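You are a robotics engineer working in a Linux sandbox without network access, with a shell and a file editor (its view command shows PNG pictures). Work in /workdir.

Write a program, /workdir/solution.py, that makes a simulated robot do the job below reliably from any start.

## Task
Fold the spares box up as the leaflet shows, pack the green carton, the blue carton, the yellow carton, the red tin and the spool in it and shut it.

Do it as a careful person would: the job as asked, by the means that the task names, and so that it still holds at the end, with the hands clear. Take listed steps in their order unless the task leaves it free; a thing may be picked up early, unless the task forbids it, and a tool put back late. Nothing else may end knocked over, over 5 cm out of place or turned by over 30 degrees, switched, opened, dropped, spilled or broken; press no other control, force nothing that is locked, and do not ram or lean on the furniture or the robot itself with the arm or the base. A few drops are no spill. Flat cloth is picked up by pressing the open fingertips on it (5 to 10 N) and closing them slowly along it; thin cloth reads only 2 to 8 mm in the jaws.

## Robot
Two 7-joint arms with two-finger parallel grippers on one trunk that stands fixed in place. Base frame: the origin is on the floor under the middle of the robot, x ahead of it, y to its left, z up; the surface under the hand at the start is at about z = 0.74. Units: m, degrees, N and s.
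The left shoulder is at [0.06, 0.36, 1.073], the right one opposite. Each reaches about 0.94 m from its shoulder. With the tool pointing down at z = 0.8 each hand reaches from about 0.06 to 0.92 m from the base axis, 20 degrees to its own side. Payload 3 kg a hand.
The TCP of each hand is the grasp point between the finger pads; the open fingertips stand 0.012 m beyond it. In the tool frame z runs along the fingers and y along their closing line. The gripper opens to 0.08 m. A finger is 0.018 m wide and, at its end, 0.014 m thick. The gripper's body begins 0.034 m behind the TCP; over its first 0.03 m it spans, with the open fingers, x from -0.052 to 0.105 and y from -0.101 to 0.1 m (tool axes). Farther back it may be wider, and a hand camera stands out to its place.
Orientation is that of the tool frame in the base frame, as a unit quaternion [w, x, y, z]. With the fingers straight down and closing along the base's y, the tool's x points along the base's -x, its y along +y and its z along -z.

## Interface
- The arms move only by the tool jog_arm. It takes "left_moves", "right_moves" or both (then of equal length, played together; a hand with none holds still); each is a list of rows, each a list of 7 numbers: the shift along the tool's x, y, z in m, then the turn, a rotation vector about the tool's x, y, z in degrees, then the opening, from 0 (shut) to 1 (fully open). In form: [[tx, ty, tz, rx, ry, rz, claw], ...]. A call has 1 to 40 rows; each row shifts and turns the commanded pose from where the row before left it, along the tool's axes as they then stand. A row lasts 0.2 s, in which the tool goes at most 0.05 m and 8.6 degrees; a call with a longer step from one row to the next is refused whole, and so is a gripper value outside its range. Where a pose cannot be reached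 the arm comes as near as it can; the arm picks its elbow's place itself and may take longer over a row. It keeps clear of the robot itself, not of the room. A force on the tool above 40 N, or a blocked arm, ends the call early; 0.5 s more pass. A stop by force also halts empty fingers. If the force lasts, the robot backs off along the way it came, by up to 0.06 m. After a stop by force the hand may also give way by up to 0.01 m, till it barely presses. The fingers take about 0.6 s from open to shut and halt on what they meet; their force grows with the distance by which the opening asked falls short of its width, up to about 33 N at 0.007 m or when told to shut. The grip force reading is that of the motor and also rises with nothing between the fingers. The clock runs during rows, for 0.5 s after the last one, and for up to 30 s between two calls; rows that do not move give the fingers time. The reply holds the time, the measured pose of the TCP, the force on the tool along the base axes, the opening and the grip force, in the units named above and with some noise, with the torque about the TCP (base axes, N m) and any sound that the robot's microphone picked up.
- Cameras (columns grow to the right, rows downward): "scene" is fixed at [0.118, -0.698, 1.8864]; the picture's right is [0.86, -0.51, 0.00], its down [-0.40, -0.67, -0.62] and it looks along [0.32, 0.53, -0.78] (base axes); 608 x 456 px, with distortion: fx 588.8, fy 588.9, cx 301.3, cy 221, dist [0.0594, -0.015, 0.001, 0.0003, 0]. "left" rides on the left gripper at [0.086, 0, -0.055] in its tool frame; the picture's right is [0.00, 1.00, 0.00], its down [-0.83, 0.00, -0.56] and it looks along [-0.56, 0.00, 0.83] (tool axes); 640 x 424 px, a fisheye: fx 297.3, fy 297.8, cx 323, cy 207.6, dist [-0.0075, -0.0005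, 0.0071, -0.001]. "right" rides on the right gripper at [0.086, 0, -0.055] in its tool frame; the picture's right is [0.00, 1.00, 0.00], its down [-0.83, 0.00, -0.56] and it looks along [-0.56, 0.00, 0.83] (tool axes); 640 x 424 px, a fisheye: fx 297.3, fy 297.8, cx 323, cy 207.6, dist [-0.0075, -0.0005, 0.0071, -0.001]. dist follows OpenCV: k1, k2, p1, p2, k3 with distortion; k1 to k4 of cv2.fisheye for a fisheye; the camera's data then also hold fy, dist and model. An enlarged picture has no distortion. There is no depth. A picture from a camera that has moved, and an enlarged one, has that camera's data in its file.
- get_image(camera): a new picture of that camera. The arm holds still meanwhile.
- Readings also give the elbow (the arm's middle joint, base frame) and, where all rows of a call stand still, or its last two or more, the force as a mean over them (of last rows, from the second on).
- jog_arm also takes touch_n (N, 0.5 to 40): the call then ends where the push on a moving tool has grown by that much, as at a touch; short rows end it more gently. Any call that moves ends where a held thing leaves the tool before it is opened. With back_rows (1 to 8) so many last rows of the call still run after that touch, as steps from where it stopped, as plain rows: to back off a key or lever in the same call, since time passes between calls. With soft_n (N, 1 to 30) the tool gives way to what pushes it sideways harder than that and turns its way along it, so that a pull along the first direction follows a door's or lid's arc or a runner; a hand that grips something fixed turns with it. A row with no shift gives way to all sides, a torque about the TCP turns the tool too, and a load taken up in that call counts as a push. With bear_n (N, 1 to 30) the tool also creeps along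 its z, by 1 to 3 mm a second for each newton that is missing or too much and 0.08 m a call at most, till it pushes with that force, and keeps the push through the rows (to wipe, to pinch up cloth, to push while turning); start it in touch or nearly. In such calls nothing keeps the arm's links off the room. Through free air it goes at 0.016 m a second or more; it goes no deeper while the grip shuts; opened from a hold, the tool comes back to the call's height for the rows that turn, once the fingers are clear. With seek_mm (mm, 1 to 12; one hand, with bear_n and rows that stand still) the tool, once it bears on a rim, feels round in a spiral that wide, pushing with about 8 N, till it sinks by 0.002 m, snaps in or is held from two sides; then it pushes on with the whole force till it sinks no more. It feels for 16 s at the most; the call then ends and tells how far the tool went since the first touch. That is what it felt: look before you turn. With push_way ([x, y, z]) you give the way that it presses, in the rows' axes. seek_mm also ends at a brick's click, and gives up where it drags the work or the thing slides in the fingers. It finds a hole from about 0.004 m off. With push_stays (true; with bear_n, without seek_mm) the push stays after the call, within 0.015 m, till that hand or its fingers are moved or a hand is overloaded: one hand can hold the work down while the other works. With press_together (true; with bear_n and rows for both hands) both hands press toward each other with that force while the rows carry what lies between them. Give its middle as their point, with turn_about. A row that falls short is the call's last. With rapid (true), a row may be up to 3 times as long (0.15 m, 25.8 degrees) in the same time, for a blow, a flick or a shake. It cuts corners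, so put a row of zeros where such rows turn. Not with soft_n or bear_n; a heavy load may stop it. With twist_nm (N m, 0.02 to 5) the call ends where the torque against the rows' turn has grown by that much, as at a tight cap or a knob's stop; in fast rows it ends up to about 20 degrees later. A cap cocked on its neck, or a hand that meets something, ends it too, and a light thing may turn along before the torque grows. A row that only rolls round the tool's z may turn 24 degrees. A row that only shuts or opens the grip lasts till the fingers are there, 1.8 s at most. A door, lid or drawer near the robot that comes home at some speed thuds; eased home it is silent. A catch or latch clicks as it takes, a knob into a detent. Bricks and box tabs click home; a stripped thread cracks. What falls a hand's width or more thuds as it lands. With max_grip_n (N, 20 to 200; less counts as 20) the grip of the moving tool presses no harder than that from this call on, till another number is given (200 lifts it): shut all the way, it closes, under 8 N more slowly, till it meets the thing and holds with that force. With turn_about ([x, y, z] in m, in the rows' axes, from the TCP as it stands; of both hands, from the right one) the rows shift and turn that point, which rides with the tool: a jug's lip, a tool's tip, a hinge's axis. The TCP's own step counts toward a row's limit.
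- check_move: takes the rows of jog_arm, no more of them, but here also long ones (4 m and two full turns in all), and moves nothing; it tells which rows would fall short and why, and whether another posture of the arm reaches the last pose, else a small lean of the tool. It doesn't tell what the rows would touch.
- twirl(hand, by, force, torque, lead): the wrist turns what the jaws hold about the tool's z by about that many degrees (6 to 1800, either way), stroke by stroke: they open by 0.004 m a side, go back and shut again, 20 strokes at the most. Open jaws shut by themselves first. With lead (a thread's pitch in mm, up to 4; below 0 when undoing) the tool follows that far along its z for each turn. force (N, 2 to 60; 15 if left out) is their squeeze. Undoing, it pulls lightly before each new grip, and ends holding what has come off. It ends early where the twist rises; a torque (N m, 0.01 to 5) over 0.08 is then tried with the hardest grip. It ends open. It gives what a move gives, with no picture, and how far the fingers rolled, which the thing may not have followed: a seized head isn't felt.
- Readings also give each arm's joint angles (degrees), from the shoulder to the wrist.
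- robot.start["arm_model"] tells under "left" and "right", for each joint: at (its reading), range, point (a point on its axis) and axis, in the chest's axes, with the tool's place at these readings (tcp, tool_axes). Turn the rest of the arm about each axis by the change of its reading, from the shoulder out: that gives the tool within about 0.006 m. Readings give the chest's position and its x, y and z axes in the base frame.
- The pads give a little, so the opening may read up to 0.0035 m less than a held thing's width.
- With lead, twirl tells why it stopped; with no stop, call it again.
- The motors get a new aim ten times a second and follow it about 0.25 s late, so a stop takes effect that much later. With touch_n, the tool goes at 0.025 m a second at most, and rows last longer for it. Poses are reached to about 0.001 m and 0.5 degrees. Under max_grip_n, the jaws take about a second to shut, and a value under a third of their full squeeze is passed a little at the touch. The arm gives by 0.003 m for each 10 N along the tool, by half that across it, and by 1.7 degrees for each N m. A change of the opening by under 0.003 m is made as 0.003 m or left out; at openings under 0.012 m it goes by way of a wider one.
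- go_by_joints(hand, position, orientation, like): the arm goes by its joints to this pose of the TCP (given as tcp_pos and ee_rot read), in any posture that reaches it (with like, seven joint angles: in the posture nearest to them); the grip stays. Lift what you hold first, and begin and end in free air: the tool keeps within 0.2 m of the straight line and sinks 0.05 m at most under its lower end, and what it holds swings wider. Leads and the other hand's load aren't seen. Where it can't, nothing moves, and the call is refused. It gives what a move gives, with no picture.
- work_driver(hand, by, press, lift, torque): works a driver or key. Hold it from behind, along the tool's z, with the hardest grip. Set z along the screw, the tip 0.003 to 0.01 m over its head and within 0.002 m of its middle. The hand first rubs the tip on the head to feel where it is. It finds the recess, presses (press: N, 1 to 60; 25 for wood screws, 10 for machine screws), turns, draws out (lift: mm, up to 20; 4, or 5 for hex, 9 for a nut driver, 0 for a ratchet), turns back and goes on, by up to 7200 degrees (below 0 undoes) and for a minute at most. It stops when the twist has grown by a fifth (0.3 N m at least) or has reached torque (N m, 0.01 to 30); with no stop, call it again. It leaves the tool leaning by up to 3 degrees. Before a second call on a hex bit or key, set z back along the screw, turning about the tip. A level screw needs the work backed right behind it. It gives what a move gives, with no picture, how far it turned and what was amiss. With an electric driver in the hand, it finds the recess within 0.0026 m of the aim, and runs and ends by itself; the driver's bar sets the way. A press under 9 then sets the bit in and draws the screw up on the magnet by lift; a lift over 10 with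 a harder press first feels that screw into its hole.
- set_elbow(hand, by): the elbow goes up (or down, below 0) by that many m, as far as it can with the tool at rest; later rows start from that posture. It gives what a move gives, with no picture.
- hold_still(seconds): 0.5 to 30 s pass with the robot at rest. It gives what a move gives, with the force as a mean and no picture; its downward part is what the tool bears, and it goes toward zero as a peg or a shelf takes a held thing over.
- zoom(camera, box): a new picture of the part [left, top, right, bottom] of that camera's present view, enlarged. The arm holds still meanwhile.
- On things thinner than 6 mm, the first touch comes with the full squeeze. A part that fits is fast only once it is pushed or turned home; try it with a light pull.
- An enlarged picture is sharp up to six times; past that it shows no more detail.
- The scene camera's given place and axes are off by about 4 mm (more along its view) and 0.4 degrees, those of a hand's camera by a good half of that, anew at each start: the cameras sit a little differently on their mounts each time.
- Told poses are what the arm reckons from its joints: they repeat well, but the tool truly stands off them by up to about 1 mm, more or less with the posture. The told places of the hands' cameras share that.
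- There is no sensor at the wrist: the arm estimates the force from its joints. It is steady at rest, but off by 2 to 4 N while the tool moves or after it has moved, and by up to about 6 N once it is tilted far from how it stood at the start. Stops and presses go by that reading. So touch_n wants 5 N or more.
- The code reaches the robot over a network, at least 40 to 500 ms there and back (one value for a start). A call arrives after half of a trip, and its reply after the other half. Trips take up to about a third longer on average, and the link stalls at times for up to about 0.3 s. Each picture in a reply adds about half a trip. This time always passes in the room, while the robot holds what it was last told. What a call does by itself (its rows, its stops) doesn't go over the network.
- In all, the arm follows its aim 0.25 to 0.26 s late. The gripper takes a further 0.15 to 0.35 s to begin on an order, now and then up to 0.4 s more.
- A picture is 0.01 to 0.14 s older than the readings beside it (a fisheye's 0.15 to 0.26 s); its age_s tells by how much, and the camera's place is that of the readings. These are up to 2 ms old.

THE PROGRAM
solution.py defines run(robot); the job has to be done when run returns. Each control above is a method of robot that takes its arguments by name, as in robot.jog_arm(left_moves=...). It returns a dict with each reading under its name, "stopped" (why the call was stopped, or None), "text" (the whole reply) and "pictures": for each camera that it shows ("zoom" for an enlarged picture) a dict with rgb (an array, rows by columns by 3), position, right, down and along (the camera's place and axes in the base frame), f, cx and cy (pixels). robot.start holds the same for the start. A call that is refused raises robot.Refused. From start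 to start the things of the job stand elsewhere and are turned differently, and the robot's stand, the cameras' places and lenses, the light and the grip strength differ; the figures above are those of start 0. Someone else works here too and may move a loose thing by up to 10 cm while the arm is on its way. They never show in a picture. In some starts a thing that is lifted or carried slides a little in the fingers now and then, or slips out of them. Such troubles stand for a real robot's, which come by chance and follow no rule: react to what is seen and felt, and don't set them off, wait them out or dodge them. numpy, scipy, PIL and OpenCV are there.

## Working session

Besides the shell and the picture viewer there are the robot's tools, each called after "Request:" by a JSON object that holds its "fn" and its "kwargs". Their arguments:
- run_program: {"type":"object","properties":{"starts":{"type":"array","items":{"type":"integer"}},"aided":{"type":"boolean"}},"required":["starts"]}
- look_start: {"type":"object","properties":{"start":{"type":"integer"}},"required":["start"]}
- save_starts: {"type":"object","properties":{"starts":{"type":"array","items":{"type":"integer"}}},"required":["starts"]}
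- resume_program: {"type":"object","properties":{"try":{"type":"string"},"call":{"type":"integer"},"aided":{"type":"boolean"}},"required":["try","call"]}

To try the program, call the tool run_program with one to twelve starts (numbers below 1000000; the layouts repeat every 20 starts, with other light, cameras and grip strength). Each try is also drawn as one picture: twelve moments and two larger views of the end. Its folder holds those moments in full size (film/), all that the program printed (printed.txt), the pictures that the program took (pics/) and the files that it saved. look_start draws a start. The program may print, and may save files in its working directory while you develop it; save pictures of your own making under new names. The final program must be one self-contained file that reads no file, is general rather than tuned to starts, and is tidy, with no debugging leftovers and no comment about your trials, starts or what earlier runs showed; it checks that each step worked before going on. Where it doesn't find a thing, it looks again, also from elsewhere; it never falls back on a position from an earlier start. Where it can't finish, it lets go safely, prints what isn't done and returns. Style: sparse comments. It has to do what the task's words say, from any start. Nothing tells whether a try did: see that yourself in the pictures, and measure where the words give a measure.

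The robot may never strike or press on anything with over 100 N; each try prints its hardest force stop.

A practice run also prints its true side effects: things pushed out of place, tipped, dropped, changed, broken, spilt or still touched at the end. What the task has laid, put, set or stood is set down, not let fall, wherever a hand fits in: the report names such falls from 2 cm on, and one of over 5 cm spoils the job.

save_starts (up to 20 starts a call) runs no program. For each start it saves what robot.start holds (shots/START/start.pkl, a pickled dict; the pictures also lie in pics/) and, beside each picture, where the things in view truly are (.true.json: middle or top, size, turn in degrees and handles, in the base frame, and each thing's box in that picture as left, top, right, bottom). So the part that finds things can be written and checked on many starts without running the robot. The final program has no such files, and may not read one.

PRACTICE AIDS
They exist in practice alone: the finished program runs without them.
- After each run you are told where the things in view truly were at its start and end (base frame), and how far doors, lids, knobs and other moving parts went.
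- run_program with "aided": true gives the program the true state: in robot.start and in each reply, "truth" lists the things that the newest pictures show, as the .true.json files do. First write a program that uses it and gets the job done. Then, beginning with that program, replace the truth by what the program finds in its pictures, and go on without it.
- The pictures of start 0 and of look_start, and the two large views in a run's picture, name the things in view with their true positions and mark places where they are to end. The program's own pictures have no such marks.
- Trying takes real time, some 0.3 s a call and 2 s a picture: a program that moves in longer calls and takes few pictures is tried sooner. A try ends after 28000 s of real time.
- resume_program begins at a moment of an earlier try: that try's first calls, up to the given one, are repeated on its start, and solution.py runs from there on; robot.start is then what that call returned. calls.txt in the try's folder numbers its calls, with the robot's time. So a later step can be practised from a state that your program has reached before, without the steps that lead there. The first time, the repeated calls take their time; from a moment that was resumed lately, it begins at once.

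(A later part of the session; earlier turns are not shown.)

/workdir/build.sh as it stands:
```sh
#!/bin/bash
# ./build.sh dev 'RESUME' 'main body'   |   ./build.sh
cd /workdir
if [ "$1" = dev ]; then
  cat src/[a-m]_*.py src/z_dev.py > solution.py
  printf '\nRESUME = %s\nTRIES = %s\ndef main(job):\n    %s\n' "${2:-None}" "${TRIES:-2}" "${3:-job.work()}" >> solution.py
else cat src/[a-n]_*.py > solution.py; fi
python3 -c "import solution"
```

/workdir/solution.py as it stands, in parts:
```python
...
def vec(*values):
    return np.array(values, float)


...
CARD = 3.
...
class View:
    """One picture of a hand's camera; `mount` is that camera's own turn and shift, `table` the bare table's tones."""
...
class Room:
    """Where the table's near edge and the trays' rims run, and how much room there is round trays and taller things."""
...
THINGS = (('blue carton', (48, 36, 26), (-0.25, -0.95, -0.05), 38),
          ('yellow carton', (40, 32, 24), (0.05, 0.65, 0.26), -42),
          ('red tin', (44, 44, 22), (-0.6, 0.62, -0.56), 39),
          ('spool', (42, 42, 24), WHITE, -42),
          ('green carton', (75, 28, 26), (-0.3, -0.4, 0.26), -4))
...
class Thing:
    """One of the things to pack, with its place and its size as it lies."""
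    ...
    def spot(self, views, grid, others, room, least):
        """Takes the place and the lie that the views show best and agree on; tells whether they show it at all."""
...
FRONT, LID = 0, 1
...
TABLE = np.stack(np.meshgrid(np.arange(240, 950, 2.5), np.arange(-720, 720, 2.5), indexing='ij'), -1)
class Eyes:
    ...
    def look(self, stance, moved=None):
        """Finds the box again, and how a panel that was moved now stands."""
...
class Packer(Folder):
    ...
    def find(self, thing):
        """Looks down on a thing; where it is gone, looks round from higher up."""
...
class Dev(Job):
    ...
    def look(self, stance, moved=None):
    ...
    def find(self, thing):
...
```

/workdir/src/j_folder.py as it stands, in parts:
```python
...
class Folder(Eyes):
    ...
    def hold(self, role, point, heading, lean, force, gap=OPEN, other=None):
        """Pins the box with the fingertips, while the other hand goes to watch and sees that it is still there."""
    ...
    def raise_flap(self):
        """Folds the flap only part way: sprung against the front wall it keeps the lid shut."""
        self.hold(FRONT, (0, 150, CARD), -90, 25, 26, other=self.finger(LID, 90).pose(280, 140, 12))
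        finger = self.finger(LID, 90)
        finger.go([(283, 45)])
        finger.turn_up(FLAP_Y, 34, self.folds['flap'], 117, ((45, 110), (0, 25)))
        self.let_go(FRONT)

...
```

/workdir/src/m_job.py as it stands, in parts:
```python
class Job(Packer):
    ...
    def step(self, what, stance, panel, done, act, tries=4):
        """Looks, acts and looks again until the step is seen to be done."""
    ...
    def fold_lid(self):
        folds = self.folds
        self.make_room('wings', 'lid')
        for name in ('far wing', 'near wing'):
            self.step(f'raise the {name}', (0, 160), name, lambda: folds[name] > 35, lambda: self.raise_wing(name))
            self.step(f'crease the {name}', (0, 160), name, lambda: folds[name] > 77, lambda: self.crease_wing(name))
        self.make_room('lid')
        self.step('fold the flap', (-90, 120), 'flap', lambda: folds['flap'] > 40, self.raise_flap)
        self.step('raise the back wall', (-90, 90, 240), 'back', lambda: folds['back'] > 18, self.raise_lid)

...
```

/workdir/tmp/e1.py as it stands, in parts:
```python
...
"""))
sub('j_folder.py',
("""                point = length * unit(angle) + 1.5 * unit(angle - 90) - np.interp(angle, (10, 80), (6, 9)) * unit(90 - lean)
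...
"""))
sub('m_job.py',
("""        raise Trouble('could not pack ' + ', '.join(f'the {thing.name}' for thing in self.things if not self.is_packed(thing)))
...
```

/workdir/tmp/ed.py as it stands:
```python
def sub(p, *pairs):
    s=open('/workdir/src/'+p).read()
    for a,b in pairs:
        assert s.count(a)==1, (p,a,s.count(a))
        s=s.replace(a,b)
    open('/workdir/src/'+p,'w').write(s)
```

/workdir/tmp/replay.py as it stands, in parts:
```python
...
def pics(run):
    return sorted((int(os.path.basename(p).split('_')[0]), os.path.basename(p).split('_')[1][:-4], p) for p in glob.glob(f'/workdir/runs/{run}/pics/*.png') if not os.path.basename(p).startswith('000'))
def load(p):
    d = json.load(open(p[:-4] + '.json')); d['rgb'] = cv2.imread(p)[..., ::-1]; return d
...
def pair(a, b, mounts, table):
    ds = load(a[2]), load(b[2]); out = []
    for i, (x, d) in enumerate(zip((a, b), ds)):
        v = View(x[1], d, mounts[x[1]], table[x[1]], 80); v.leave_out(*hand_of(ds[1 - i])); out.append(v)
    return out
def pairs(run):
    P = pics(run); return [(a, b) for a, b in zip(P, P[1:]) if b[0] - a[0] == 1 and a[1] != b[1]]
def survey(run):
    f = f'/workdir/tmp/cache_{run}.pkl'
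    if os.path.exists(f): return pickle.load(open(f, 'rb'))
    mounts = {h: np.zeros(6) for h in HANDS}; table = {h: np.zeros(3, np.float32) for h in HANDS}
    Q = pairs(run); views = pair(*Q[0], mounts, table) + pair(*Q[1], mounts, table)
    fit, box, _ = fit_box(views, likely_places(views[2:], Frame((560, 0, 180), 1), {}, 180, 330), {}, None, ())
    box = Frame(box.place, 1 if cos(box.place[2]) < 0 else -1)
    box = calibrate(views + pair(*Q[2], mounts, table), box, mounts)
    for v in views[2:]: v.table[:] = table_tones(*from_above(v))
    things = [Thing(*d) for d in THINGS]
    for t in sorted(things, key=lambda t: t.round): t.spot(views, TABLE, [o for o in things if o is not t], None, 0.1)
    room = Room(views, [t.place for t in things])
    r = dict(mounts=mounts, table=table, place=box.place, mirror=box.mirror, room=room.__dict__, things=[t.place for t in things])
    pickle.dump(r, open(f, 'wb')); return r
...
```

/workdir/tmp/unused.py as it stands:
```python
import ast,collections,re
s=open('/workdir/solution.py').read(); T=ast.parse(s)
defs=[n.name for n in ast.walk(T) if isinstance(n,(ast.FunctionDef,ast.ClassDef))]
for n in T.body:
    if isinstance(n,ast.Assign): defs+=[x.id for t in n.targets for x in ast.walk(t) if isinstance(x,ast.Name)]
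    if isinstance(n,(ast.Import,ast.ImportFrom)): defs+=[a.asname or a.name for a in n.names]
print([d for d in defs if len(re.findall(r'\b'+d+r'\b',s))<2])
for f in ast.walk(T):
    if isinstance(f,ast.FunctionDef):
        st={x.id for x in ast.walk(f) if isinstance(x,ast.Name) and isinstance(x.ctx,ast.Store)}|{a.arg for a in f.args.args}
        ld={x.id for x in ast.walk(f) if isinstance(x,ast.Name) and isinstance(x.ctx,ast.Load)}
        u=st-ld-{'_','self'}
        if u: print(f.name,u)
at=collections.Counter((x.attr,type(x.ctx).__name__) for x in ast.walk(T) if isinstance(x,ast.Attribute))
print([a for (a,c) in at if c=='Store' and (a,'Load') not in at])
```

```bash
cd /workdir && python3 - <<'E'
import sys; sys.path.insert(0,'/workdir/tmp')
from ed import sub
sub('m_job.py',("self.step('fold the flap', (-90, 120), 'flap', lambda: folds['flap'] > 40, self.raise_flap)","self.step('fold the flap', (0, 160), 'flap', lambda: folds['flap'] > 36, self.raise_flap)"))
sub('j_folder.py',("""        self.hold(FRONT, (0, 150, CARD), -90, 25, 26,""","""        self.look((-90, 120))
        self.hold(FRONT, (0, 150, CARD), -90, 25, 26,"""))
E
./build.sh && cp solution.py tmp/new.py && cp old/final_v2.py tmp/prev.py && cat > tmp/f5.py <<'E'
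# first sighting: old against new, and the searches of 142
from replay import *
import prev, new, re
for run in sorted(os.path.basename(d) for d in glob.glob('/workdir/runs/10[57]_*')):
    s=survey(run); Q=pairs(run); res=[]
    for M in (prev,new):
        views=pair(*Q[0],s['mounts'],s['table'])+pair(*Q[1],s['mounts'],s['table'])
        things=[M.Thing(*d) for d in THINGS]
        for t in sorted(things,key=lambda t:t.round): t.spot(views,TABLE,[o for o in things if o is not t],None,0.1)
        res.append(np.array([t.place[:2] for t in things]))
    print(run[9:],np.linalg.norm(res[0]-res[1],axis=1).round(1),flush=True)
E
cat > tmp/f6.py <<'E'
from replay import *
run='107_start142'; s=survey(run); room=Room.__new__(Room); room.__dict__.update(s['room'])
things=[Thing(*d) for d in THINGS]
for t,p in zip(things,[(452,153,-25),(524,118,-25),(479,214,0),(654,152,0),(359,450,86)]): t.place=vec(*p)
sp=things[3]; sp.tumbled=True; others=[t for t in things if t is not sp]
P={n:(h,p) for n,h,p in pics(run)}
for ns in ((777,778,784,785,795),(811,812,818,819,827),(847,848,854,855,864)):
    views=[View(P[n][0],load(P[n][1]),s['mounts'][P[n][0]],s['table'][P[n][0]],80) for n in ns]
    print(sp.spot(views,TABLE,others,room,0.1),sp.place,sp.size)
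E
cd tmp && MOD=new python3 f6.py; time MOD=new python3 f5.py
```

```text
True [648.8 148.8  61.5] (42, 24, 42)
True [648.8 149.4  63. ] (42, 24, 42)
True [648.1 146.9  61.5] (42, 24, 42)
120 [0. 0. 0. 0. 0.]
122 [0. 0. 0. 0. 0.]
123 [0. 0. 0. 0. 0.]
124 [0. 0. 0. 0. 0.]
125 [0. 0. 0. 0. 0.]
127 [0. 0. 0. 0. 0.]
132 [0. 0. 0. 0. 0.]
134 [0. 0. 0. 0. 0.]
135 [0. 0. 0. 0. 0.]
136 [0. 0. 0. 0. 0.]
121 [0. 0. 0. 0. 0.]
126 [0. 0. 0. 0. 0.]
128 [0. 0. 0. 0. 0.]
129 [0. 0. 0. 0. 0.]
130 [0. 0. 0. 0. 0.]
131 [0. 0. 0. 0. 0.]
133 [0. 0. 0. 0. 0.]
137 [0. 0. 0. 0. 0.]
138 [0. 0. 0. 0. 0.]
139 [0. 0. 0. 0. 0.]
142 [0. 0. 0. 0. 0.]
156 [0. 0. 0. 0. 0.]
real	5m13.260s
user	5m20.710s
sys	0m1.669s
```

```bash
cd /workdir && TRIES=6 ./build.sh dev "('107_start142',700)" "job.fill(); job.shut()"
```

```text
(no output)
```

Request:
{"fn": "resume_program", "kwargs": {"try": "107_start142", "call": 700, "aided": true}}

```text
start 142: the program ran to its end; ended at 1493 s after 218 calls; force stops 1, the hardest at 40 N; side effects: none; picture: runs/109_start142/film.png
truly, at the start (base frame, m): spares box middle [0.486, 0.154, 0.741], turned 174.0 degrees; green carton middle [0.359, 0.45, 0.757], turned 86.0 degrees; spares box inside top [0.486, 0.152, 0.743], turned 174.0 degrees; blue carton middle [0.439, 0.445, 0.757], turned 86.0 degrees; yellow carton middle [0.514, 0.44, 0.756], turned 86.0 degrees; red tin middle [0.413, -0.313, 0.755], turned 170.0 degrees; spool middle [0.431, -0.214, 0.756], turned 170.0 degrees; spares box left lid wing middle [0.57, -0.035, 0.741], turned to 0.0 degrees (shut 90.0, open 0.0); spares box left back ear middle [0.589, 0.053, 0.741], turned to 0.0 degrees (shut 90.0, open 0.0); spares box lid middle [0.468, -0.022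, 0.741], turned to -0.0 degrees (shut 90.0, open 0.0); spares box left side middle [0.599, 0.142, 0.741], turned to 0.0 degrees (shut 90.0, open 0.0); spares box back wall middle [0.477, 0.064, 0.741], turned to -0.0 degrees (shut 90.0, open 0.0); spares box leaflet middle [0.787, 0.196, 0.873], turned -80.0 degrees; spares box lid flap middle [0.46, -0.102, 0.741], turned to 0.0 degrees (shut 90.0, open 0.0); grey spares tray middle [0.434, 0.445, 0.747], turned 86.0 degrees; spares box right front ear middle [0.383, 0.258, 0.741], turned to -0.0 degrees (shut 90.0, open 0.0)
truly, at the end (base frame, m): spares box inside top [0.505, 0.169, 0.743], turned 154.0 degrees; spares box wall top middle [0.534, 0.23, 0.784], turned to 91.1 degrees (shut 90.0, open 0.0); spares box lid middle [0.502, 0.164, 0.781], turned to 95.6 degrees (shut 90.0, open 0.0); spares box inner wall middle [0.532, 0.226, 0.763], turned to 88.0 degrees (shut 90.0, open 0.0); spares box front wall middle [0.535, 0.233, 0.763], turned to 89.3 degrees (shut 90.0, open 0.0); spares box lid flap middle [0.53, 0.222, 0.761], turned to 83.9 degrees (shut 90.0, open 0.0); spares box right side middle [0.423, 0.21, 0.763], turned to 89.7 degrees (shut 90.0, open 0.0); spares box left side middle [0.588, 0.13, 0.763], turned to 89.7 degrees (shut 90.0, open 0.0); spares box back wall middle [0.475, 0.107, 0.763], turned to 87.2 degrees (shut 90.0, open 0.0); spares box leaflet middle [0.787, 0.196, 0.873], turned -80.0 degrees; grey spares tray middle [0.434, 0.445, 0.747], turned 86.0 degrees; black spares tray middle [0.422, -0.265, 0.747], turned 170.0 degrees
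truly, parts that move: spares box left lid wing turns from 90 (shut) to 0 (open) degrees: 0 at the start, 0 to 166.1 on the way, 87.9 at the end; spares box left back ear turns from 90 (shut) to 0 (open) degrees: 0 at the start, -23.2 to 156.4 on the way, 89.4 at the end; spares box lid turns from 90 (shut) to 0 (open) degrees: -0 at the start, -0.2 to 95.6 on the way, 95.6 at the end; spares box left side turns from 90 (shut) to 0 (open) degrees: 0 at the start, 0 to 144.5 on the way, 89.7 at the end; spares box back wall turns from 90 (shut) to 0 (open) degrees: -0 at the start, -0.6 to 90.6 on the way, 87.2 at the end; spares box lid flap turns from 90 (shut) to 0 (open) degrees: 0 at the start, 0 to 106.7 on the way, 83.9 at the end; spares box right front ear turns from 90 (shut) to 0 (open) degrees: -0 at the start, -28.7 to 158.7 on the way, 89.5 at the end; spares box inner wall turns from 90 (shut) to 0 (open) degrees: -0 at the start, -0 to 109.2 on the way, 88 at the end
753 find spool 9 (42, 24, 42) local [-145.  -46.    0.] err [-0.5 -0.4] -0 z21 tilt90
DONE 918
```

```bash
cd /workdir && grep -E '#|STOP' runs/109_start142/trace.txt | cut -c1-170 | head -24; ./build.sh && cp solution.py old/final_v3.py && python3 tmp/unused.py; awk 'length>122' solution.py | wc -l
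```

```text
   # look 2 fit 0.52  err [-0.5 -1.2  0. ] []
   # find spool 9 (42, 24, 42) local [-145.  -46.    0.] err [-0.5 -0.4] -0 z21 tilt90
   # route -145,-46,44,74 -138,19,44,89 -131,85,100,103 -123,150,156,117 -116,216,177,131 -109,281,44,145 -102,347,44,159
761 t1231 jog set_down:1603<put_back:1620 r[-98.9,379.4,27.1] e[-0.6,-0.4,6.6] F[1,1,2] g24 | box[0,-1,-0] STOP stopped in row 2 (right hand): the force on the tool chang
   # look 2 fit 0.52  err [-0.6 -1.1  0. ] []
   # find spool 1 (42, 24, 42) local [-101.  381.    0.] err [ 0.1 -1.1] -1 z25 tilt90
   # route -101,381,44,76 -100,381,44,102 -100,380,44,128 -99,380,44,153
787 t1273 jog set_down:1603<put_back:1620 r[-98.2,379.9,26.7] e[0.4,0.1,6.2] F[1,2,2] g41 | box[-0,-1,-0] STOP stopped in row 2 (right hand): the force on the tool change
   # look 2 fit 0.51  err [-0.5 -1.4  0. ] []
   # find spool 1 (42, 42, 24) local [-96. 384.   0.] err [-0.2 -1. ] -49 z16 tilt180
   # route -96,384,44,61 -113,330,44,78 -125,270,80,90 -125,190,156,90 -125,111,156,90 -125,31,92,90 -108,-29,76,90 -42,-29,76,90
   # confirm 0.37 [-0.1 -0.   0. ]
812 t1319 jog set_down:1603<stow:1636 r[-43.2,-29.4,22.0] e[-1.2,-0.4,1.5] F[-1,1,2] g41 | box[0,-2,-0] STOP stopped in row 3 (right hand): the force on the tool changed 
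   # look 2 fit 0.51  err [-0.6 -1.4 -0.5] []
   # find spool 1 (42, 42, 24) local [-42. -28.   0.] err [-0.1 -0.9] -83 z15 tilt180
   # find green carton 1 (75, 28, 26) local [ 251. -188.    0.] err [ 0.4 -1.9] 1 z17 tilt0
   # route 251,-188,44,-68 183,-174,44,-55 114,-159,44,-43 46,-145,44,-31 -22,-131,44,-18 -91,-117,44,-6 -125,-72,76,0 -125,4,74,0 -93,5,74,-24 -60,4,74,-48 -28,4,74,-72
   # confirm 0.52 [-0.3 -0.6  0. ]
857 t1394 jog set_down:1603<stow:1636 l[-4.6,4.7,22.0] e[-0.6,0.2,1.5] F[0,-2,2] g28 | box[-0,-2,0] STOP stopped in row 3 (left hand): the force on the tool changed by as
   # look 2 fit 0.51  err [-0.6 -1.3 -0.5] []
   # find spool 1 (42, 42, 24) local [-42. -28.   0.] err [-0.1 -0.8] -83 z15 tilt180
   # look 2 fit 0.52  err [-0.4 -1.9 -0.5] []
   # shut the lid
   # confirm 0.37 [ 0.2 -3.   0. ]
[]
[]
0
```

Request:
{"fn": "run_program", "kwargs": {"starts": [140,141,143,144,145,147,152,154,155,162]}}

```text
start 140: the program ran to its end; ended at 1617 s after 999 calls; force stops 0; side effects: none; picture: runs/110_start140/film.png
truly, at the start (base frame, m): spares box middle [0.517, 0.03, 0.741], turned 162.0 degrees; green carton middle [0.551, 0.456, 0.757], turned 53.0 degrees; spares box inside top [0.517, 0.028, 0.743], turned 162.0 degrees; blue carton middle [0.615, 0.408, 0.757], turned 53.0 degrees; yellow carton middle [0.675, 0.363, 0.756], turned 53.0 degrees; red tin middle [0.447, -0.359, 0.755], turned 88.0 degrees; spool middle [0.547, -0.362, 0.756], turned 88.0 degrees; spares box inner wall middle [0.561, 0.163, 0.741], turned to -0.0 degrees (shut 90.0, open 0.0); grey spares tray middle [0.611, 0.411, 0.747], turned 53.0 degrees; spares box wall top middle [0.553, 0.14, 0.741], turned to -0.0 degrees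 (shut 90.0, open 0.0); spares box left lid wing middle [0.56, -0.172, 0.741], turned to 0.0 degrees (shut 90.0, open 0.0); spares box front wall middle [0.546, 0.116, 0.741], turned to -0.0 degrees (shut 90.0, open 0.0); spares box left back ear middle [0.597, -0.091, 0.741], turned to 0.0 degrees (shut 90.0, open 0.0); spares box right front ear middle [0.439, 0.153, 0.741], turned to -0.0 degrees (shut 90.0, open 0.0); spares box lid middle [0.462, -0.138, 0.741], turned to -0.0 degrees (shut 90.0, open 0.0); spares box lid flap middle [0.437, -0.215, 0.741], turned to 0.0 degrees (shut 90.0, open 0.0)
truly, at the end (base frame, m): spares box inside top [0.556, 0.065, 0.743], turned 152.0 degrees; black spares tray middle [0.497, -0.361, 0.747], turned 88.0 degrees; grey spares tray middle [0.627, 0.364, 0.747], turned 54.0 degrees; spares box right side middle [0.476, 0.11, 0.763], turned to 89.7 degrees (shut 90.0, open 0.0); spares box wall top middle [0.588, 0.124, 0.784], turned to 91.1 degrees (shut 90.0, open 0.0); spares box front wall middle [0.59, 0.127, 0.763], turned to 89.3 degrees (shut 90.0, open 0.0); spares box inner wall middle [0.587, 0.121, 0.763], turned to 88.0 degrees (shut 90.0, open 0.0); spares box lid flap middle [0.584, 0.117, 0.761], turned to 83.9 degrees (shut 90.0, open 0.0); green cloth middle [0.743, -0.612, 0.759], its own corners [[0.841, -0.692, 0.741], [0.751, -0.553, 0.744], [0.785, -0.521, 0.758], [0.611, -0.714, 0.741]], 31% lying open
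truly, parts that move: spares box inner wall turns from 90 (shut) to 0 (open) degrees: -0 at the start, -0 to 109.2 on the way, 88 at the end; spares box wall top turns from 90 (shut) to 0 (open) degrees: -0 at the start, -0.3 to 98.5 on the way, 91.1 at the end; spares box left lid wing turns from 90 (shut) to 0 (open) degrees: 0 at the start, 0 to 165.9 on the way, 87.9 at the end; spares box front wall turns from 90 (shut) to 0 (open) degrees: -0 at the start, -0.1 to 91.2 on the way, 89.3 at the end; spares box left back ear turns from 90 (shut) to 0 (open) degrees: 0 at the start, -26.2 to 156.9 on the way, 89.3 at the end; spares box right front ear turns from 90 (shut) to 0 (open) degrees: -0 at the start, -25.5 to 158.8 on the way, 89.5 at the end; spares box lid turns from 90 (shut) to 0 (open) degrees: -0 at the start, -0 to 95.6 on the way, 95.6 at the end; spares box lid flap turns from 90 (shut) to 0 (open) degrees: 0 at the start, 0 to 107.1 on the way, 83.9 at the end
pack: the box is not where it was
pack: the fingers met something beside the green carton
pack: the fingers met something beside the green carton
pack: the fingers met something beside the green carton
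pack: the box is not where it was
pack: the green carton was missed
pack: the green carton was missed
pack: the green carton was missed

start 141: the program ran to its end; ended at 1413 s after 821 calls; force stops 0; side effects: none; picture: runs/110_start141/film.png
truly, at the start (base frame, m): spares box middle [0.69, -0.07, 0.741], turned -178.0 degrees; green carton middle [0.586, 0.39, 0.757], turned 21.0 degrees; spares box inside top [0.69, -0.072, 0.743], turned -178.0 degrees; blue carton middle [0.615, 0.315, 0.757], turned 21.0 degrees; yellow carton middle [0.642, 0.245, 0.756], turned 21.0 degrees; red tin middle [0.635, -0.52, 0.755], turned -149.0 degrees; spool middle [0.583, -0.434, 0.756], turned -149.0 degrees; grey spares tray middle [0.613, 0.32, 0.747], turned 21.0 degrees; spares box right lid wing middle [0.594, -0.254, 0.741], turned to 0.0 degrees (shut 90.0, open 0.0); spares box lid flap middle [0.7, -0.328, 0.741], turned to 0.0 degrees (shut 90.0, open 0.0); spares box lid middle [0.697, -0.247, 0.741], turned to -0.0 degrees (shut 90.0, open 0.0); spares box right back ear middle [0.581, -0.165, 0.741], turned to 0.0 degrees (shut 90.0, open 0.0); black spares tray middle [0.609, -0.477, 0.747], turned -149.0 degrees; spares box back wall middle [0.693, -0.161, 0.741], turned to -0.0 degrees (shut 90.0, open 0.0); spares box right front ear middle [0.573, 0.018, 0.741], turned to -0.0 degrees (shut 90.0, open 0.0); spares box inner wall middle [0.684, 0.07, 0.741], turned to -0.0 degrees (shut 90.0, open 0.0)
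truly, at the end (base frame, m): spares box middle [0.672, 0.005, 0.741], turned 146.0 degrees; spares box inside top [0.671, 0.003, 0.743], turned 146.0 degrees; black spares tray middle [0.603, -0.479, 0.747], turned -146.0 degrees; grey spares tray middle [0.613, 0.32, 0.747], turned 21.0 degrees
truly, parts that move: spares box right lid wing turns from 90 (shut) to 0 (open) degrees: 0 at the start, 0 to 168 on the way, 89.6 at the end; spares box lid flap turns from 90 (shut) to 0 (open) degrees: 0 at the start, 0 to 115.2 on the way, 84.1 at the end; spares box lid turns from 90 (shut) to 0 (open) degrees: -0 at the start, -0 to 95.4 on the way, 95.4 at the end; spares box right back ear turns from 90 (shut) to 0 (open) degrees: 0 at the start, -22.7 to 159.4 on the way, 89.4 at the end; spares box back wall turns from 90 (shut) to 0 (open) degrees: -0 at the start, -0.3 to 90.6 on the way, 87.2 at the end; spares box right front ear turns from 90 (shut) to 0 (open) degrees: -0 at the start, -22.7 to 158.3 on the way, 89.5 at the end; spares box inner wall turns from 90 (shut) to 0 (open) degrees: -0 at the start, -0 to 109 on the way, 89.3 at the end; spares box left lid wing turns from 90 (shut) to 0 (open) degrees: 0 at the start, 0 to 167.4 on the way, 89.3 at the end
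pack: the green carton was missed

start 143: the program ran to its end; ended at 1214 s after 711 calls; force stops 0; side effects: none; picture: runs/110_start143/film.png
truly, at the start (base frame, m): spares box middle [0.635, 0.059, 0.741], turned 173.0 degrees; green carton middle [0.817, 0.424, 0.757], turned -73.0 degrees; spares box inside top [0.635, 0.057, 0.743], turned 173.0 degrees; blue carton middle [0.741, 0.401, 0.757], turned -73.0 degrees; yellow carton middle [0.669, 0.38, 0.756], turned -73.0 degrees; red tin middle [0.641, -0.363, 0.755], turned -73.0 degrees; spool middle [0.545, -0.391, 0.756], turned -73.0 degrees; spares box lid flap middle [0.603, -0.197, 0.741], turned to 0.0 degrees (shut 90.0, open 0.0); spares box left lid wing middle [0.715, -0.132, 0.741], turned to 0.0 degrees (shut 90.0, open 0.0); spares box lid middle [0.613, -0.116, 0.741], turned to -0.0 degrees (shut 90.0, open 0.0); spares box left back ear middle [0.736, -0.045, 0.741], turned to 0.0 degrees (shut 90.0, open 0.0); spares box back wall middle [0.624, -0.031, 0.741], turned to -0.0 degrees (shut 90.0, open 0.0); spares box right lid wing middle [0.511, -0.106, 0.741], turned to 0.0 degrees (shut 90.0, open 0.0); black spares tray middle [0.593, -0.377, 0.747], turned -73.0 degrees; grey spares tray middle [0.745, 0.403, 0.747], turned -73.0 degrees; spares box right back ear middle [0.512, -0.017, 0.741], turned to 0.0 degrees (shut 90.0, open 0.0)
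truly, at the end (base frame, m): spares box inside top [0.668, 0.041, 0.743], turned 145.0 degrees; black spares tray middle [0.593, -0.377, 0.747], turned -73.0 degrees; grey spares tray middle [0.745, 0.403, 0.747], turned -73.0 degrees; spares box right side middle [0.595, 0.096, 0.763], turned to 89.6 degrees (shut 90.0, open 0.0)
truly, parts that move: spares box lid flap turns from 90 (shut) to 0 (open) degrees: 0 at the start, 0 to 105 on the way, 84.2 at the end; spares box left lid wing turns from 90 (shut) to 0 (open) degrees: 0 at the start, 0 to 165 on the way, 88.1 at the end; spares box lid turns from 90 (shut) to 0 (open) degrees: -0 at the start, -0.1 to 95.3 on the way, 95.3 at the end; spares box left back ear turns from 90 (shut) to 0 (open) degrees: 0 at the start, -27.9 to 155.7 on the way, 89.5 at the end; spares box back wall turns from 90 (shut) to 0 (open) degrees: -0 at the start, -0.3 to 90.6 on the way, 87.2 at the end; spares box right lid wing turns from 90 (shut) to 0 (open) degrees: 0 at the start, 0 to 164.5 on the way, 87.9 at the end; spares box right back ear turns from 90 (shut) to 0 (open) degrees: 0 at the start, -25.8 to 158.8 on the way, 89.5 at the end; spares box right front ear turns from 90 (shut) to 0 (open) degrees: -0 at the start, -25.8 to 160.7 on the way, 89.5 at the end

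start 144: the program ran to its end; ended at 1155 s after 710 calls; force stops 0; side effects: none; picture: runs/110_start144/film.png
truly, at the start (base frame, m): spares box middle [0.5, 0.116, 0.741], turned 24.0 degrees; green carton middle [0.682, 0.457, 0.757], turned -101.0 degrees; spares box inside top [0.499, 0.118, 0.743], turned 24.0 degrees; blue carton middle [0.604, 0.472, 0.757], turned -101.0 degrees; yellow carton middle [0.53, 0.486, 0.756], turned -101.0 degrees; red tin middle [0.571, -0.208, 0.755], turned -57.0 degrees; spool middle [0.487, -0.263, 0.756], turned -57.0 degrees; spares box right lid wing middle [0.521, 0.322, 0.741], turned to 0.0 degrees (shut 90.0, open 0.0); spares box lid flap middle [0.395, 0.352, 0.741], turned to 0.0 degrees (shut 90.0, open 0.0); spares box lid middle [0.428, 0.277, 0.741], turned to -0.0 degrees (shut 90.0, open 0.0); spares box right back ear middle [0.566, 0.245, 0.741], turned to 0.0 degrees (shut 90.0, open 0.0); spares box back wall middle [0.463, 0.199, 0.741], turned to -0.0 degrees (shut 90.0, open 0.0); grey spares tray middle [0.609, 0.471, 0.747], turned -101.0 degrees; spares box left lid wing middle [0.333, 0.238, 0.741], turned to 0.0 degrees (shut 90.0, open 0.0); spares box left back ear middle [0.36, 0.153, 0.741], turned to 0.0 degrees (shut 90.0, open 0.0); spares box left front ear middle [0.434, -0.014, 0.741], turned to -0.0 degrees (shut 90.0, open 0.0)
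truly, at the end (base frame, m): grey spares tray middle [0.609, 0.471, 0.747], turned -101.0 degrees; black spares tray middle [0.529, -0.235, 0.747], turned -57.0 degrees; green cloth middle [0.742, -0.512, 0.759], its own corners [[0.84, -0.593, 0.741], [0.751, -0.453, 0.744], [0.785, -0.421, 0.758], [0.61, -0.614, 0.741]], 31% lying open
truly, parts that move: spares box right lid wing turns from 90 (shut) to 0 (open) degrees: 0 at the start, 0 to 168.4 on the way, 89.3 at the end; spares box lid flap turns from 90 (shut) to 0 (open) degrees: 0 at the start, 0 to 111.9 on the way, 84.1 at the end; spares box lid turns from 90 (shut) to 0 (open) degrees: -0 at the start, -0.1 to 95.4 on the way, 95.4 at the end; spares box right back ear turns from 90 (shut) to 0 (open) degrees: 0 at the start, -32.6 to 157.4 on the way, 89.4 at the end; spares box back wall turns from 90 (shut) to 0 (open) degrees: -0 at the start, -0.3 to 90.6 on the way, 87.2 at the end; spares box left lid wing turns from 90 (shut) to 0 (open) degrees: 0 at the start, 0 to 165.9 on the way, 87.8 at the end; spares box left back ear turns from 90 (shut) to 0 (open) degrees: 0 at the start, -27.5 to 160.8 on the way, 89.4 at the end; spares box left front ear turns from 90 (shut) to 0 (open) degrees: -0 at the start, -27.6 to 158.5 on the way, 89.5 at the end

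start 145: the program ran to its end; ended at 1374 s after 845 calls; force stops 1, the hardest at 40 N; side effects: none; picture: runs/110_start145/film.png
truly, at the start (base frame, m): spares box middle [0.562, 0.106, 0.741], turned -176.0 degrees; green carton middle [0.45, 0.51, 0.757], turned 46.0 degrees; spares box inside top [0.562, 0.104, 0.743], turned -176.0 degrees; blue carton middle [0.508, 0.455, 0.757], turned 46.0 degrees; yellow carton middle [0.563, 0.403, 0.756], turned 46.0 degrees; red tin middle [0.621, -0.268, 0.755], turned -67.0 degrees; spool middle [0.529, -0.307, 0.756], turned -67.0 degrees; spares box right lid wing middle [0.473, -0.081, 0.741], turned to 0.0 degrees (shut 90.0, open 0.0); spares box right back ear middle [0.457, 0.007, 0.741], turned to 0.0 degrees (shut 90.0, open 0.0); spares box lid middle [0.576, -0.07, 0.741], turned to -0.0 degrees (shut 90.0, open 0.0); spares box right front ear middle [0.442, 0.189, 0.741], turned to -0.0 degrees (shut 90.0, open 0.0); grey spares tray middle [0.505, 0.458, 0.747], turned 46.0 degrees; spares box inner wall middle [0.551, 0.245, 0.741], turned to -0.0 degrees (shut 90.0, open 0.0); spares box back wall middle [0.569, 0.015, 0.741], turned to -0.0 degrees (shut 90.0, open 0.0); spares box lid flap middle [0.582, -0.151, 0.741], turned to 0.0 degrees (shut 90.0, open 0.0); spares box wall top middle [0.553, 0.221, 0.741], turned to -0.0 degrees (shut 90.0, open 0.0)
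truly, at the end (base frame, m): spares box middle [0.552, 0.116, 0.741], turned 155.0 degrees; spares box inside top [0.551, 0.115, 0.743], turned 155.0 degrees; grey spares tray middle [0.505, 0.458, 0.747], turned 46.0 degrees; black spares tray middle [0.575, -0.288, 0.747], turned -67.0 degrees; spares box wall top middle [0.58, 0.176, 0.784], turned to 90.7 degrees (shut 90.0, open 0.0); spares box right side middle [0.469, 0.155, 0.763], turned to 89.6 degrees (shut 90.0, open 0.0); spares box front wall middle [0.581, 0.179, 0.763], turned to 89.3 degrees (shut 90.0, open 0.0); spares box inner wall middle [0.578, 0.173, 0.763], turned to 88.4 degrees (shut 90.0, open 0.0); spares box lid flap middle [0.576, 0.169, 0.761], turned to 84.1 degrees (shut 90.0, open 0.0); spares box lid middle [0.549, 0.11, 0.782], turned to 95.4 degrees (shut 90.0, open 0.0); green cloth middle [0.743, -0.562, 0.759], its own corners [[0.841, -0.642, 0.741], [0.751, -0.503, 0.744], [0.785, -0.471, 0.758], [0.611, -0.664, 0.741]], 31% lying open
truly, parts that move: spares box right lid wing turns from 90 (shut) to 0 (open) degrees: 0 at the start, 0 to 166.1 on the way, 88.1 at the end; spares box right back ear turns from 90 (shut) to 0 (open) degrees: 0 at the start, -25.8 to 158.5 on the way, 89.4 at the end; spares box lid turns from 90 (shut) to 0 (open) degrees: -0 at the start, -0 to 95.4 on the way, 95.4 at the end; spares box right front ear turns from 90 (shut) to 0 (open) degrees: -0 at the start, -25.8 to 157.8 on the way, 89.5 at the end; spares box inner wall turns from 90 (shut) to 0 (open) degrees: -0 at the start, -0 to 108.1 on the way, 88.4 at the end; spares box back wall turns from 90 (shut) to 0 (open) degrees: -0 at the start, -0.3 to 90.6 on the way, 87.2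 at the end; spares box lid flap turns from 90 (shut) to 0 (open) degrees: 0 at the start, 0 to 108.6 on the way, 84.1 at the end; spares box wall top turns from 90 (shut) to 0 (open) degrees: -0 at the start, -0.3 to 98.5 on the way, 90.7 at the end
pack: stopped in row 2 (left hand): the held thing left the tool; the commanded pose is now the measured one
pack: the red tin was missed

start 147: the program ran to its end; ended at 1380 s after 777 calls; force stops 1, the hardest at 40 N; side effects: none; picture: runs/110_start147/film.png
truly, at the start (base frame, m): spares box middle [0.625, 0.047, 0.741], turned 169.0 degrees; green carton middle [0.748, 0.356, 0.757], turned -142.0 degrees; spares box inside top [0.625, 0.046, 0.743], turned 169.0 degrees; blue carton middle [0.699, 0.419, 0.757], turned -142.0 degrees; yellow carton middle [0.653, 0.479, 0.756], turned -142.0 degrees; red tin middle [0.571, -0.362, 0.755], turned 109.0 degrees; spool middle [0.666, -0.33, 0.756], turned 109.0 degrees; spares box right front ear middle [0.531, 0.159, 0.741], turned to -0.0 degrees (shut 90.0, open 0.0); spares box inner wall middle [0.651, 0.185, 0.741], turned to -0.0 degrees (shut 90.0, open 0.0); spares box left lid wing middle [0.693, -0.148, 0.741], turned to 0.0 degrees (shut 90.0, open 0.0); spares box lid flap middle [0.578, -0.206, 0.741], turned to 0.0 degrees (shut 90.0, open 0.0); spares box wall top middle [0.646, 0.161, 0.741], turned to -0.0 degrees (shut 90.0, open 0.0); spares box lid middle [0.593, -0.126, 0.741], turned to -0.0 degrees (shut 90.0, open 0.0); grey spares tray middle [0.702, 0.415, 0.747], turned -142.0 degrees; spares box front wall middle [0.642, 0.137, 0.741], turned to -0.0 degrees (shut 90.0, open 0.0); black spares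 tray middle [0.618, -0.346, 0.747], turned 109.0 degrees
truly, at the end (base frame, m): spares box inside top [0.655, 0.055, 0.743], turned 146.0 degrees; black spares tray middle [0.616, -0.336, 0.747], turned 108.0 degrees; grey spares tray middle [0.702, 0.415, 0.747], turned -142.0 degrees; spares box right side middle [0.58, 0.107, 0.763], turned to 89.6 degrees (shut 90.0, open 0.0); spares box right lid wing middle [0.581, 0.1, 0.765], turned to 89.4 degrees (shut 90.0, open 0.0)
truly, parts that move: spares box right front ear turns from 90 (shut) to 0 (open) degrees: -0 at the start, -27.9 to 159.4 on the way, 89.5 at the end; spares box inner wall turns from 90 (shut) to 0 (open) degrees: -0 at the start, -0 to 109 on the way, 90.7 at the end; spares box left lid wing turns from 90 (shut) to 0 (open) degrees: 0 at the start, 0 to 169.5 on the way, 90.6 at the end; spares box lid flap turns from 90 (shut) to 0 (open) degrees: 0 at the start, 0 to 105.6 on the way, 84.1 at the end; spares box wall top turns from 90 (shut) to 0 (open) degrees: -0 at the start, -0.3 to 98 on the way, 88.4 at the end; spares box lid turns from 90 (shut) to 0 (open) degrees: -0 at the start, -0.1 to 95.4 on the way, 95.4 at the end; spares box front wall turns from 90 (shut) to 0 (open) degrees: -0 at the start, -0.1 to 90.9 on the way, 89.3 at the end; spares box left back ear turns from 90 (shut) to 0 (open) degrees: 0 at the start, -26.9 to 155 on the way, 89.4 at the end
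pack: stopped in row 7 (right hand): the held thing left the tool; the commanded pose is now the measured one

start 152: the program ran to its end; ended at 1261 s after 713 calls; force stops 0; side effects: none; picture: runs/110_start152/film.png
truly, at the start (base frame, m): spares box middle [0.567, 0.047, 0.741], turned 158.0 degrees; green carton middle [0.601, 0.489, 0.757], turned 21.0 degrees; spares box inside top [0.567, 0.046, 0.743], turned 158.0 degrees; blue carton middle [0.63, 0.415, 0.757], turned 21.0 degrees; yellow carton middle [0.656, 0.344, 0.756], turned 21.0 degrees; red tin middle [0.444, -0.305, 0.755], turned -6.0 degrees; spool middle [0.435, -0.405, 0.756], turned -6.0 degrees; grey spares tray middle [0.628, 0.419, 0.747], turned 21.0 degrees; spares box right front ear middle [0.497, 0.175, 0.741], turned to -0.0 degrees (shut 90.0, open 0.0); spares box lid middle [0.502, -0.117, 0.741], turned to -0.0 degrees (shut 90.0, open 0.0); spares box left lid wing middle [0.596, -0.157, 0.741], turned to 0.0 degrees (shut 90.0, open 0.0); spares box inner wall middle [0.619, 0.177, 0.741], turned to -0.0 degrees (shut 90.0, open 0.0); spares box back wall middle [0.533, -0.037, 0.741], turned to -0.0 degrees (shut 90.0, open 0.0); spares box left back ear middle [0.639, -0.078, 0.741], turned to 0.0 degrees (shut 90.0, open 0.0); spares box wall top middle [0.61, 0.155, 0.741], turned to -0.0 degrees (shut 90.0, open 0.0); spares box lid flap middle [0.472, -0.192, 0.741], turned to 0.0 degrees (shut 90.0, open 0.0)
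truly, at the end (base frame, m): spares box inside top [0.479, 0.184, 0.743], turned 167.0 degrees; black spares tray middle [0.44, -0.355, 0.747], turned -6.0 degrees; spares box wall top middle [0.494, 0.25, 0.785], turned to 86.8 degrees (shut 90.0, open 0.0); spares box front wall middle [0.495, 0.253, 0.763], turned to 89.3 degrees (shut 90.0, open 0.0); spares box inner wall middle [0.493, 0.246, 0.764], turned to 92.2 degrees (shut 90.0, open 0.0); spares box lid flap middle [0.492, 0.242, 0.761], turned to 83.8 degrees (shut 90.0, open 0.0); grey spares tray middle [0.628, 0.419, 0.747], turned 21.0 degrees; spares box right side middle [0.39, 0.206, 0.763], turned to 89.7 degrees (shut 90.0, open 0.0); spares box right lid wing middle [0.393, 0.2, 0.765], turned to 88.9 degrees (shut 90.0, open 0.0); spares box lid middle [0.478, 0.178, 0.781], turned to 95.7 degrees (shut 90.0, open 0.0); spares box left side middle [0.569, 0.165, 0.763], turned to 89.7 degrees (shut 90.0, open 0.0); spares box back wall middle [0.464, 0.117, 0.763], turned to 87.2 degrees (shut 90.0, open 0.0); green cloth middle [0.743, -0.612, 0.759], its own corners [[0.841, -0.692, 0.741], [0.751, -0.553, 0.744], [0.785, -0.521, 0.758], [0.611, -0.714, 0.741]], 31% lying open
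truly, parts that move: spares box right front ear turns from 90 (shut) to 0 (open) degrees: -0 at the start, -27.9 to 158.7 on the way, 89.5 at the end; spares box lid turns from 90 (shut) to 0 (open) degrees: -0 at the start, -0.3 to 95.7 on the way, 95.7 at the end; spares box left lid wing turns from 90 (shut) to 0 (open) degrees: 0 at the start, 0 to 165.7 on the way, 88.3 at the end; spares box inner wall turns from 90 (shut) to 0 (open) degrees: -0 at the start, -0 to 109.9 on the way, 92.2 at the end; spares box back wall turns from 90 (shut) to 0 (open) degrees: -0 at the start, -0.3 to 90.6 on the way, 87.2 at the end; spares box left back ear turns from 90 (shut) to 0 (open) degrees: 0 at the start, -25.4 to 159.4 on the way, 89.5 at the end; spares box wall top turns from 90 (shut) to 0 (open) degrees: -0 at the start, -0.3 to 97.9 on the way, 86.8 at the end; spares box lid flap turns from 90 (shut) to 0 (open) degrees: 0 at the start, 0 to 113.2 on the way, 83.8 at the end

start 154: the program ran to its end; ended at 1312 s after 739 calls; force stops 1, the hardest at 40 N; side effects: none; picture: runs/110_start154/film.png
truly, at the start (base frame, m): spares box middle [0.552, 0.031, 0.741], turned -176.0 degrees; green carton middle [0.607, 0.334, 0.757], turned 175.0 degrees; spares box inside top [0.552, 0.029, 0.743], turned -176.0 degrees; blue carton middle [0.615, 0.414, 0.757], turned 175.0 degrees; yellow carton middle [0.621, 0.489, 0.756], turned 175.0 degrees; red tin middle [0.495, -0.45, 0.755], turned 170.0 degrees; spool middle [0.513, -0.351, 0.756], turned 170.0 degrees; spares box inner wall middle [0.542, 0.17, 0.741], turned to -0.0 degrees (shut 90.0, open 0.0); spares box wall top middle [0.544, 0.146, 0.741], turned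 to -0.0 degrees (shut 90.0, open 0.0); spares box front wall middle [0.545, 0.121, 0.741], turned to -0.0 degrees (shut 90.0, open 0.0); spares box leaflet middle [0.82, -0.097, 0.873], turned -91.0 degrees; spares box lid middle [0.565, -0.145, 0.741], turned to -0.0 degrees (shut 90.0, open 0.0); spares box left lid wing middle [0.668, -0.14, 0.741], turned to 0.0 degrees (shut 90.0, open 0.0); spares box lid flap middle [0.571, -0.226, 0.741], turned to 0.0 degrees (shut 90.0, open 0.0); grey spares tray middle [0.614, 0.409, 0.747], turned 175.0 degrees; spares box right front ear middle [0.433, 0.115, 0.741], turned to -0.0 degrees (shut 90.0, open 0.0)
truly, at the end (base frame, m): spares box inside top [0.599, 0.11, 0.743], turned 148.0 degrees; black spares tray middle [0.507, -0.403, 0.747], turned 168.0 degrees; grey spares tray middle [0.614, 0.409, 0.747], turned 175.0 degrees; spares box right side middle [0.522, 0.16, 0.763], turned to 89.7 degrees (shut 90.0, open 0.0); spares box wall top middle [0.635, 0.167, 0.784], turned to 90.8 degrees (shut 90.0, open 0.0); spares box front wall middle [0.637, 0.17, 0.763], turned to 89.3 degrees (shut 90.0, open 0.0); spares box inner wall middle [0.633, 0.164, 0.763], turned to 88.3 degrees (shut 90.0, open 0.0); spares box lid flap middle [0.63, 0.16, 0.761], turned to 83.9 degrees (shut 90.0, open 0.0); spares box lid middle [0.596, 0.105, 0.781], turned to 95.5 degrees (shut 90.0, open 0.0)
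truly, parts that move: spares box inner wall turns from 90 (shut) to 0 (open) degrees: -0 at the start, -0 to 108.9 on the way, 88.3 at the end; spares box wall top turns from 90 (shut) to 0 (open) degrees: -0 at the start, -0.3 to 98.2 on the way, 90.8 at the end; spares box front wall turns from 90 (shut) to 0 (open) degrees: -0 at the start, -0.1 to 90.9 on the way, 89.3 at the end; spares box lid turns from 90 (shut) to 0 (open) degrees: -0 at the start, -0.2 to 95.5 on the way, 95.5 at the end; spares box left lid wing turns from 90 (shut) to 0 (open) degrees: 0 at the start, 0 to 166 on the way, 88.2 at the end; spares box lid flap turns from 90 (shut) to 0 (open) degrees: 0 at the start, 0 to 108.7 on the way, 83.9 at the end; spares box right front ear turns from 90 (shut) to 0 (open) degrees: -0 at the start, -27.9 to 159.5 on the way, 89.5 at the end; spares box back wall turns from 90 (shut) to 0 (open) degrees: -0 at the start, -0.2 to 90.6 on the way, 87.2 at the end
slide the box: stopped in row 28 (right hand): the force on the tool passed its limit at 40 N (the readings are from after the stop); the commanded pose is now the measured one

start 155: the program ran to its end; ended at 1435 s after 753 calls; force stops 1, the hardest at 40 N; side effects: none; picture: runs/110_start155/film.png
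truly, at the start (base frame, m): spares box middle [0.591, 0.009, 0.741], turned 154.0 degrees; green carton middle [0.607, 0.412, 0.757], turned 93.0 degrees; spares box inside top [0.591, 0.007, 0.743], turned 154.0 degrees; blue carton middle [0.687, 0.417, 0.757], turned 93.0 degrees; yellow carton middle [0.762, 0.42, 0.756], turned 93.0 degrees; red tin middle [0.498, -0.405, 0.755], turned 95.0 degrees; spool middle [0.598, -0.396, 0.756], turned 95.0 degrees; spares box left lid wing middle [0.606, -0.197, 0.741], turned to 0.0 degrees (shut 90.0, open 0.0); spares box left back ear middle [0.654, -0.122, 0.741], turned to 0.0 degrees (shut 90.0, open 0.0); grey spares tray middle [0.682, 0.416, 0.747], turned 93.0 degrees; spares box lid middle [0.514, -0.15, 0.741], turned to -0.0 degrees (shut 90.0, open 0.0); spares box lid flap middle [0.479, -0.223, 0.741], turned to 0.0 degrees (shut 90.0, open 0.0); black spares tray middle [0.548, -0.4, 0.747], turned 95.0 degrees; spares box back wall middle [0.552, -0.073, 0.741], turned to -0.0 degrees (shut 90.0, open 0.0); spares box left side middle [0.693, -0.041, 0.741], turned to 0.0 degrees (shut 90.0, open 0.0); spares box right front ear middle [0.53, 0.141, 0.741], turned to -0.0 degrees (shut 90.0, open 0.0)
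truly, at the end (base frame, m): spares box inside top [0.621, 0.023, 0.743], turned 145.0 degrees; black spares tray middle [0.548, -0.4, 0.747], turned 95.0 degrees; grey spares tray middle [0.682, 0.416, 0.747], turned 93.0 degrees; spares box right side middle [0.547, 0.077, 0.763], turned to 89.6 degrees (shut 90.0, open 0.0)
truly, parts that move: spares box left lid wing turns from 90 (shut) to 0 (open) degrees: 0 at the start, 0 to 165.9 on the way, 89.3 at the end; spares box left back ear turns from 90 (shut) to 0 (open) degrees: 0 at the start, -26.8 to 156.9 on the way, 89.3 at the end; spares box lid turns from 90 (shut) to 0 (open) degrees: -0 at the start, -0 to 95.4 on the way, 95.4 at the end; spares box lid flap turns from 90 (shut) to 0 (open) degrees: 0 at the start, 0 to 110.4 on the way, 84.1 at the end; spares box back wall turns from 90 (shut) to 0 (open) degrees: -0 at the start, -0.4 to 90.6 on the way, 87.2 at the end; spares box left side turns from 90 (shut) to 0 (open) degrees: 0 at the start, 0 to 145.8 on the way, 89.6 at the end; spares box right front ear turns from 90 (shut) to 0 (open) degrees: -0 at the start, -27.9 to 156.7 on the way, 89.5 at the end; spares box right lid wing turns from 90 (shut) to 0 (open) degrees: 0 at the start, 0 to 168.6 on the way, 90.9 at the end
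pack: stopped in row 2 (right hand): the held thing left the tool; the commanded pose is now the measured one

start 162: the program ran to its end; ended at 1535 s after 840 calls; force stops 0; side effects: none; picture: runs/110_start162/film.png
truly, at the start (base frame, m): spares box middle [0.486, 0.154, 0.741], turned 174.0 degrees; green carton middle [0.359, 0.45, 0.757], turned 86.0 degrees; spares box inside top [0.486, 0.152, 0.743], turned 174.0 degrees; blue carton middle [0.439, 0.445, 0.757], turned 86.0 degrees; yellow carton middle [0.514, 0.44, 0.756], turned 86.0 degrees; red tin middle [0.413, -0.313, 0.755], turned 170.0 degrees; spool middle [0.431, -0.214, 0.756], turned 170.0 degrees; grey spares tray middle [0.434, 0.445, 0.747], turned 86.0 degrees; spares box left lid wing middle [0.57, -0.035, 0.741], turned to 0.0 degrees (shut 90.0, open 0.0); spares box left back ear middle [0.589, 0.053, 0.741], turned to 0.0 degrees (shut 90.0, open 0.0); spares box lid middle [0.468, -0.022, 0.741], turned to -0.0 degrees (shut 90.0, open 0.0); spares box inner wall middle [0.5, 0.293, 0.741], turned to -0.0 degrees (shut 90.0, open 0.0); spares box left side middle [0.599, 0.142, 0.741], turned to 0.0 degrees (shut 90.0, open 0.0); spares box leaflet middle [0.787, 0.196, 0.873], turned -80.0 degrees; spares box lid flap middle [0.46, -0.102, 0.741], turned to 0.0 degrees (shut 90.0, open 0.0); spares box back wall middle [0.477, 0.064, 0.741], turned to -0.0 degrees (shut 90.0, open 0.0)
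truly, at the end (base frame, m): spares box inside top [0.502, 0.166, 0.743], turned 155.0 degrees; grey spares tray middle [0.433, 0.449, 0.747], turned 88.0 degrees; black spares tray middle [0.416, -0.265, 0.747], turned 172.0 degrees; spares box wall top middle [0.53, 0.227, 0.785], turned to 88.1 degrees (shut 90.0, open 0.0); spares box front wall middle [0.532, 0.23, 0.763], turned to 89.3 degrees (shut 90.0, open 0.0); spares box right side middle [0.419, 0.206, 0.763], turned to 89.6 degrees (shut 90.0, open 0.0); spares box inner wall middle [0.529, 0.224, 0.764], turned to 91.0 degrees (shut 90.0, open 0.0); spares box lid flap middle [0.527, 0.22, 0.761], turned to 84.1 degrees (shut 90.0, open 0.0); spares box lid middle [0.499, 0.161, 0.782], turned to 95.4 degrees (shut 90.0, open 0.0); green cloth middle [0.692, -0.512, 0.759], its own corners [[0.79, -0.593, 0.741], [0.701, -0.453, 0.744], [0.735, -0.421, 0.758], [0.56, -0.614, 0.741]], 31% lying open; spares box back wall middle [0.473, 0.104, 0.763], turned to 87.2 degrees (shut 90.0, open 0.0); spares box left side middle [0.585, 0.129, 0.763], turned to 89.6 degrees (shut 90.0, open 0.0)
truly, parts that move: spares box left lid wing turns from 90 (shut) to 0 (open) degrees: 0 at the start, 0 to 166.6 on the way, 88.5 at the end; spares box left back ear turns from 90 (shut) to 0 (open) degrees: 0 at the start, -26.8 to 159.2 on the way, 89.4 at the end; spares box lid turns from 90 (shut) to 0 (open) degrees: -0 at the start, -0 to 95.4 on the way, 95.4 at the end; spares box inner wall turns from 90 (shut) to 0 (open) degrees: -0 at the start, -0 to 109.4 on the way, 91 at the end; spares box left side turns from 90 (shut) to 0 (open) degrees: 0 at the start, 0 to 145.8 on the way, 89.6 at the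 end; spares box lid flap turns from 90 (shut) to 0 (open) degrees: 0 at the start, 0 to 110.7 on the way, 84.1 at the end; spares box back wall turns from 90 (shut) to 0 (open) degrees: -0 at the start, -0.3 to 90.6 on the way, 87.2 at the end; spares box wall top turns from 90 (shut) to 0 (open) degrees: -0 at the start, -0.4 to 98.6 on the way, 88.1 at the end
pack: the red tin was missed
```

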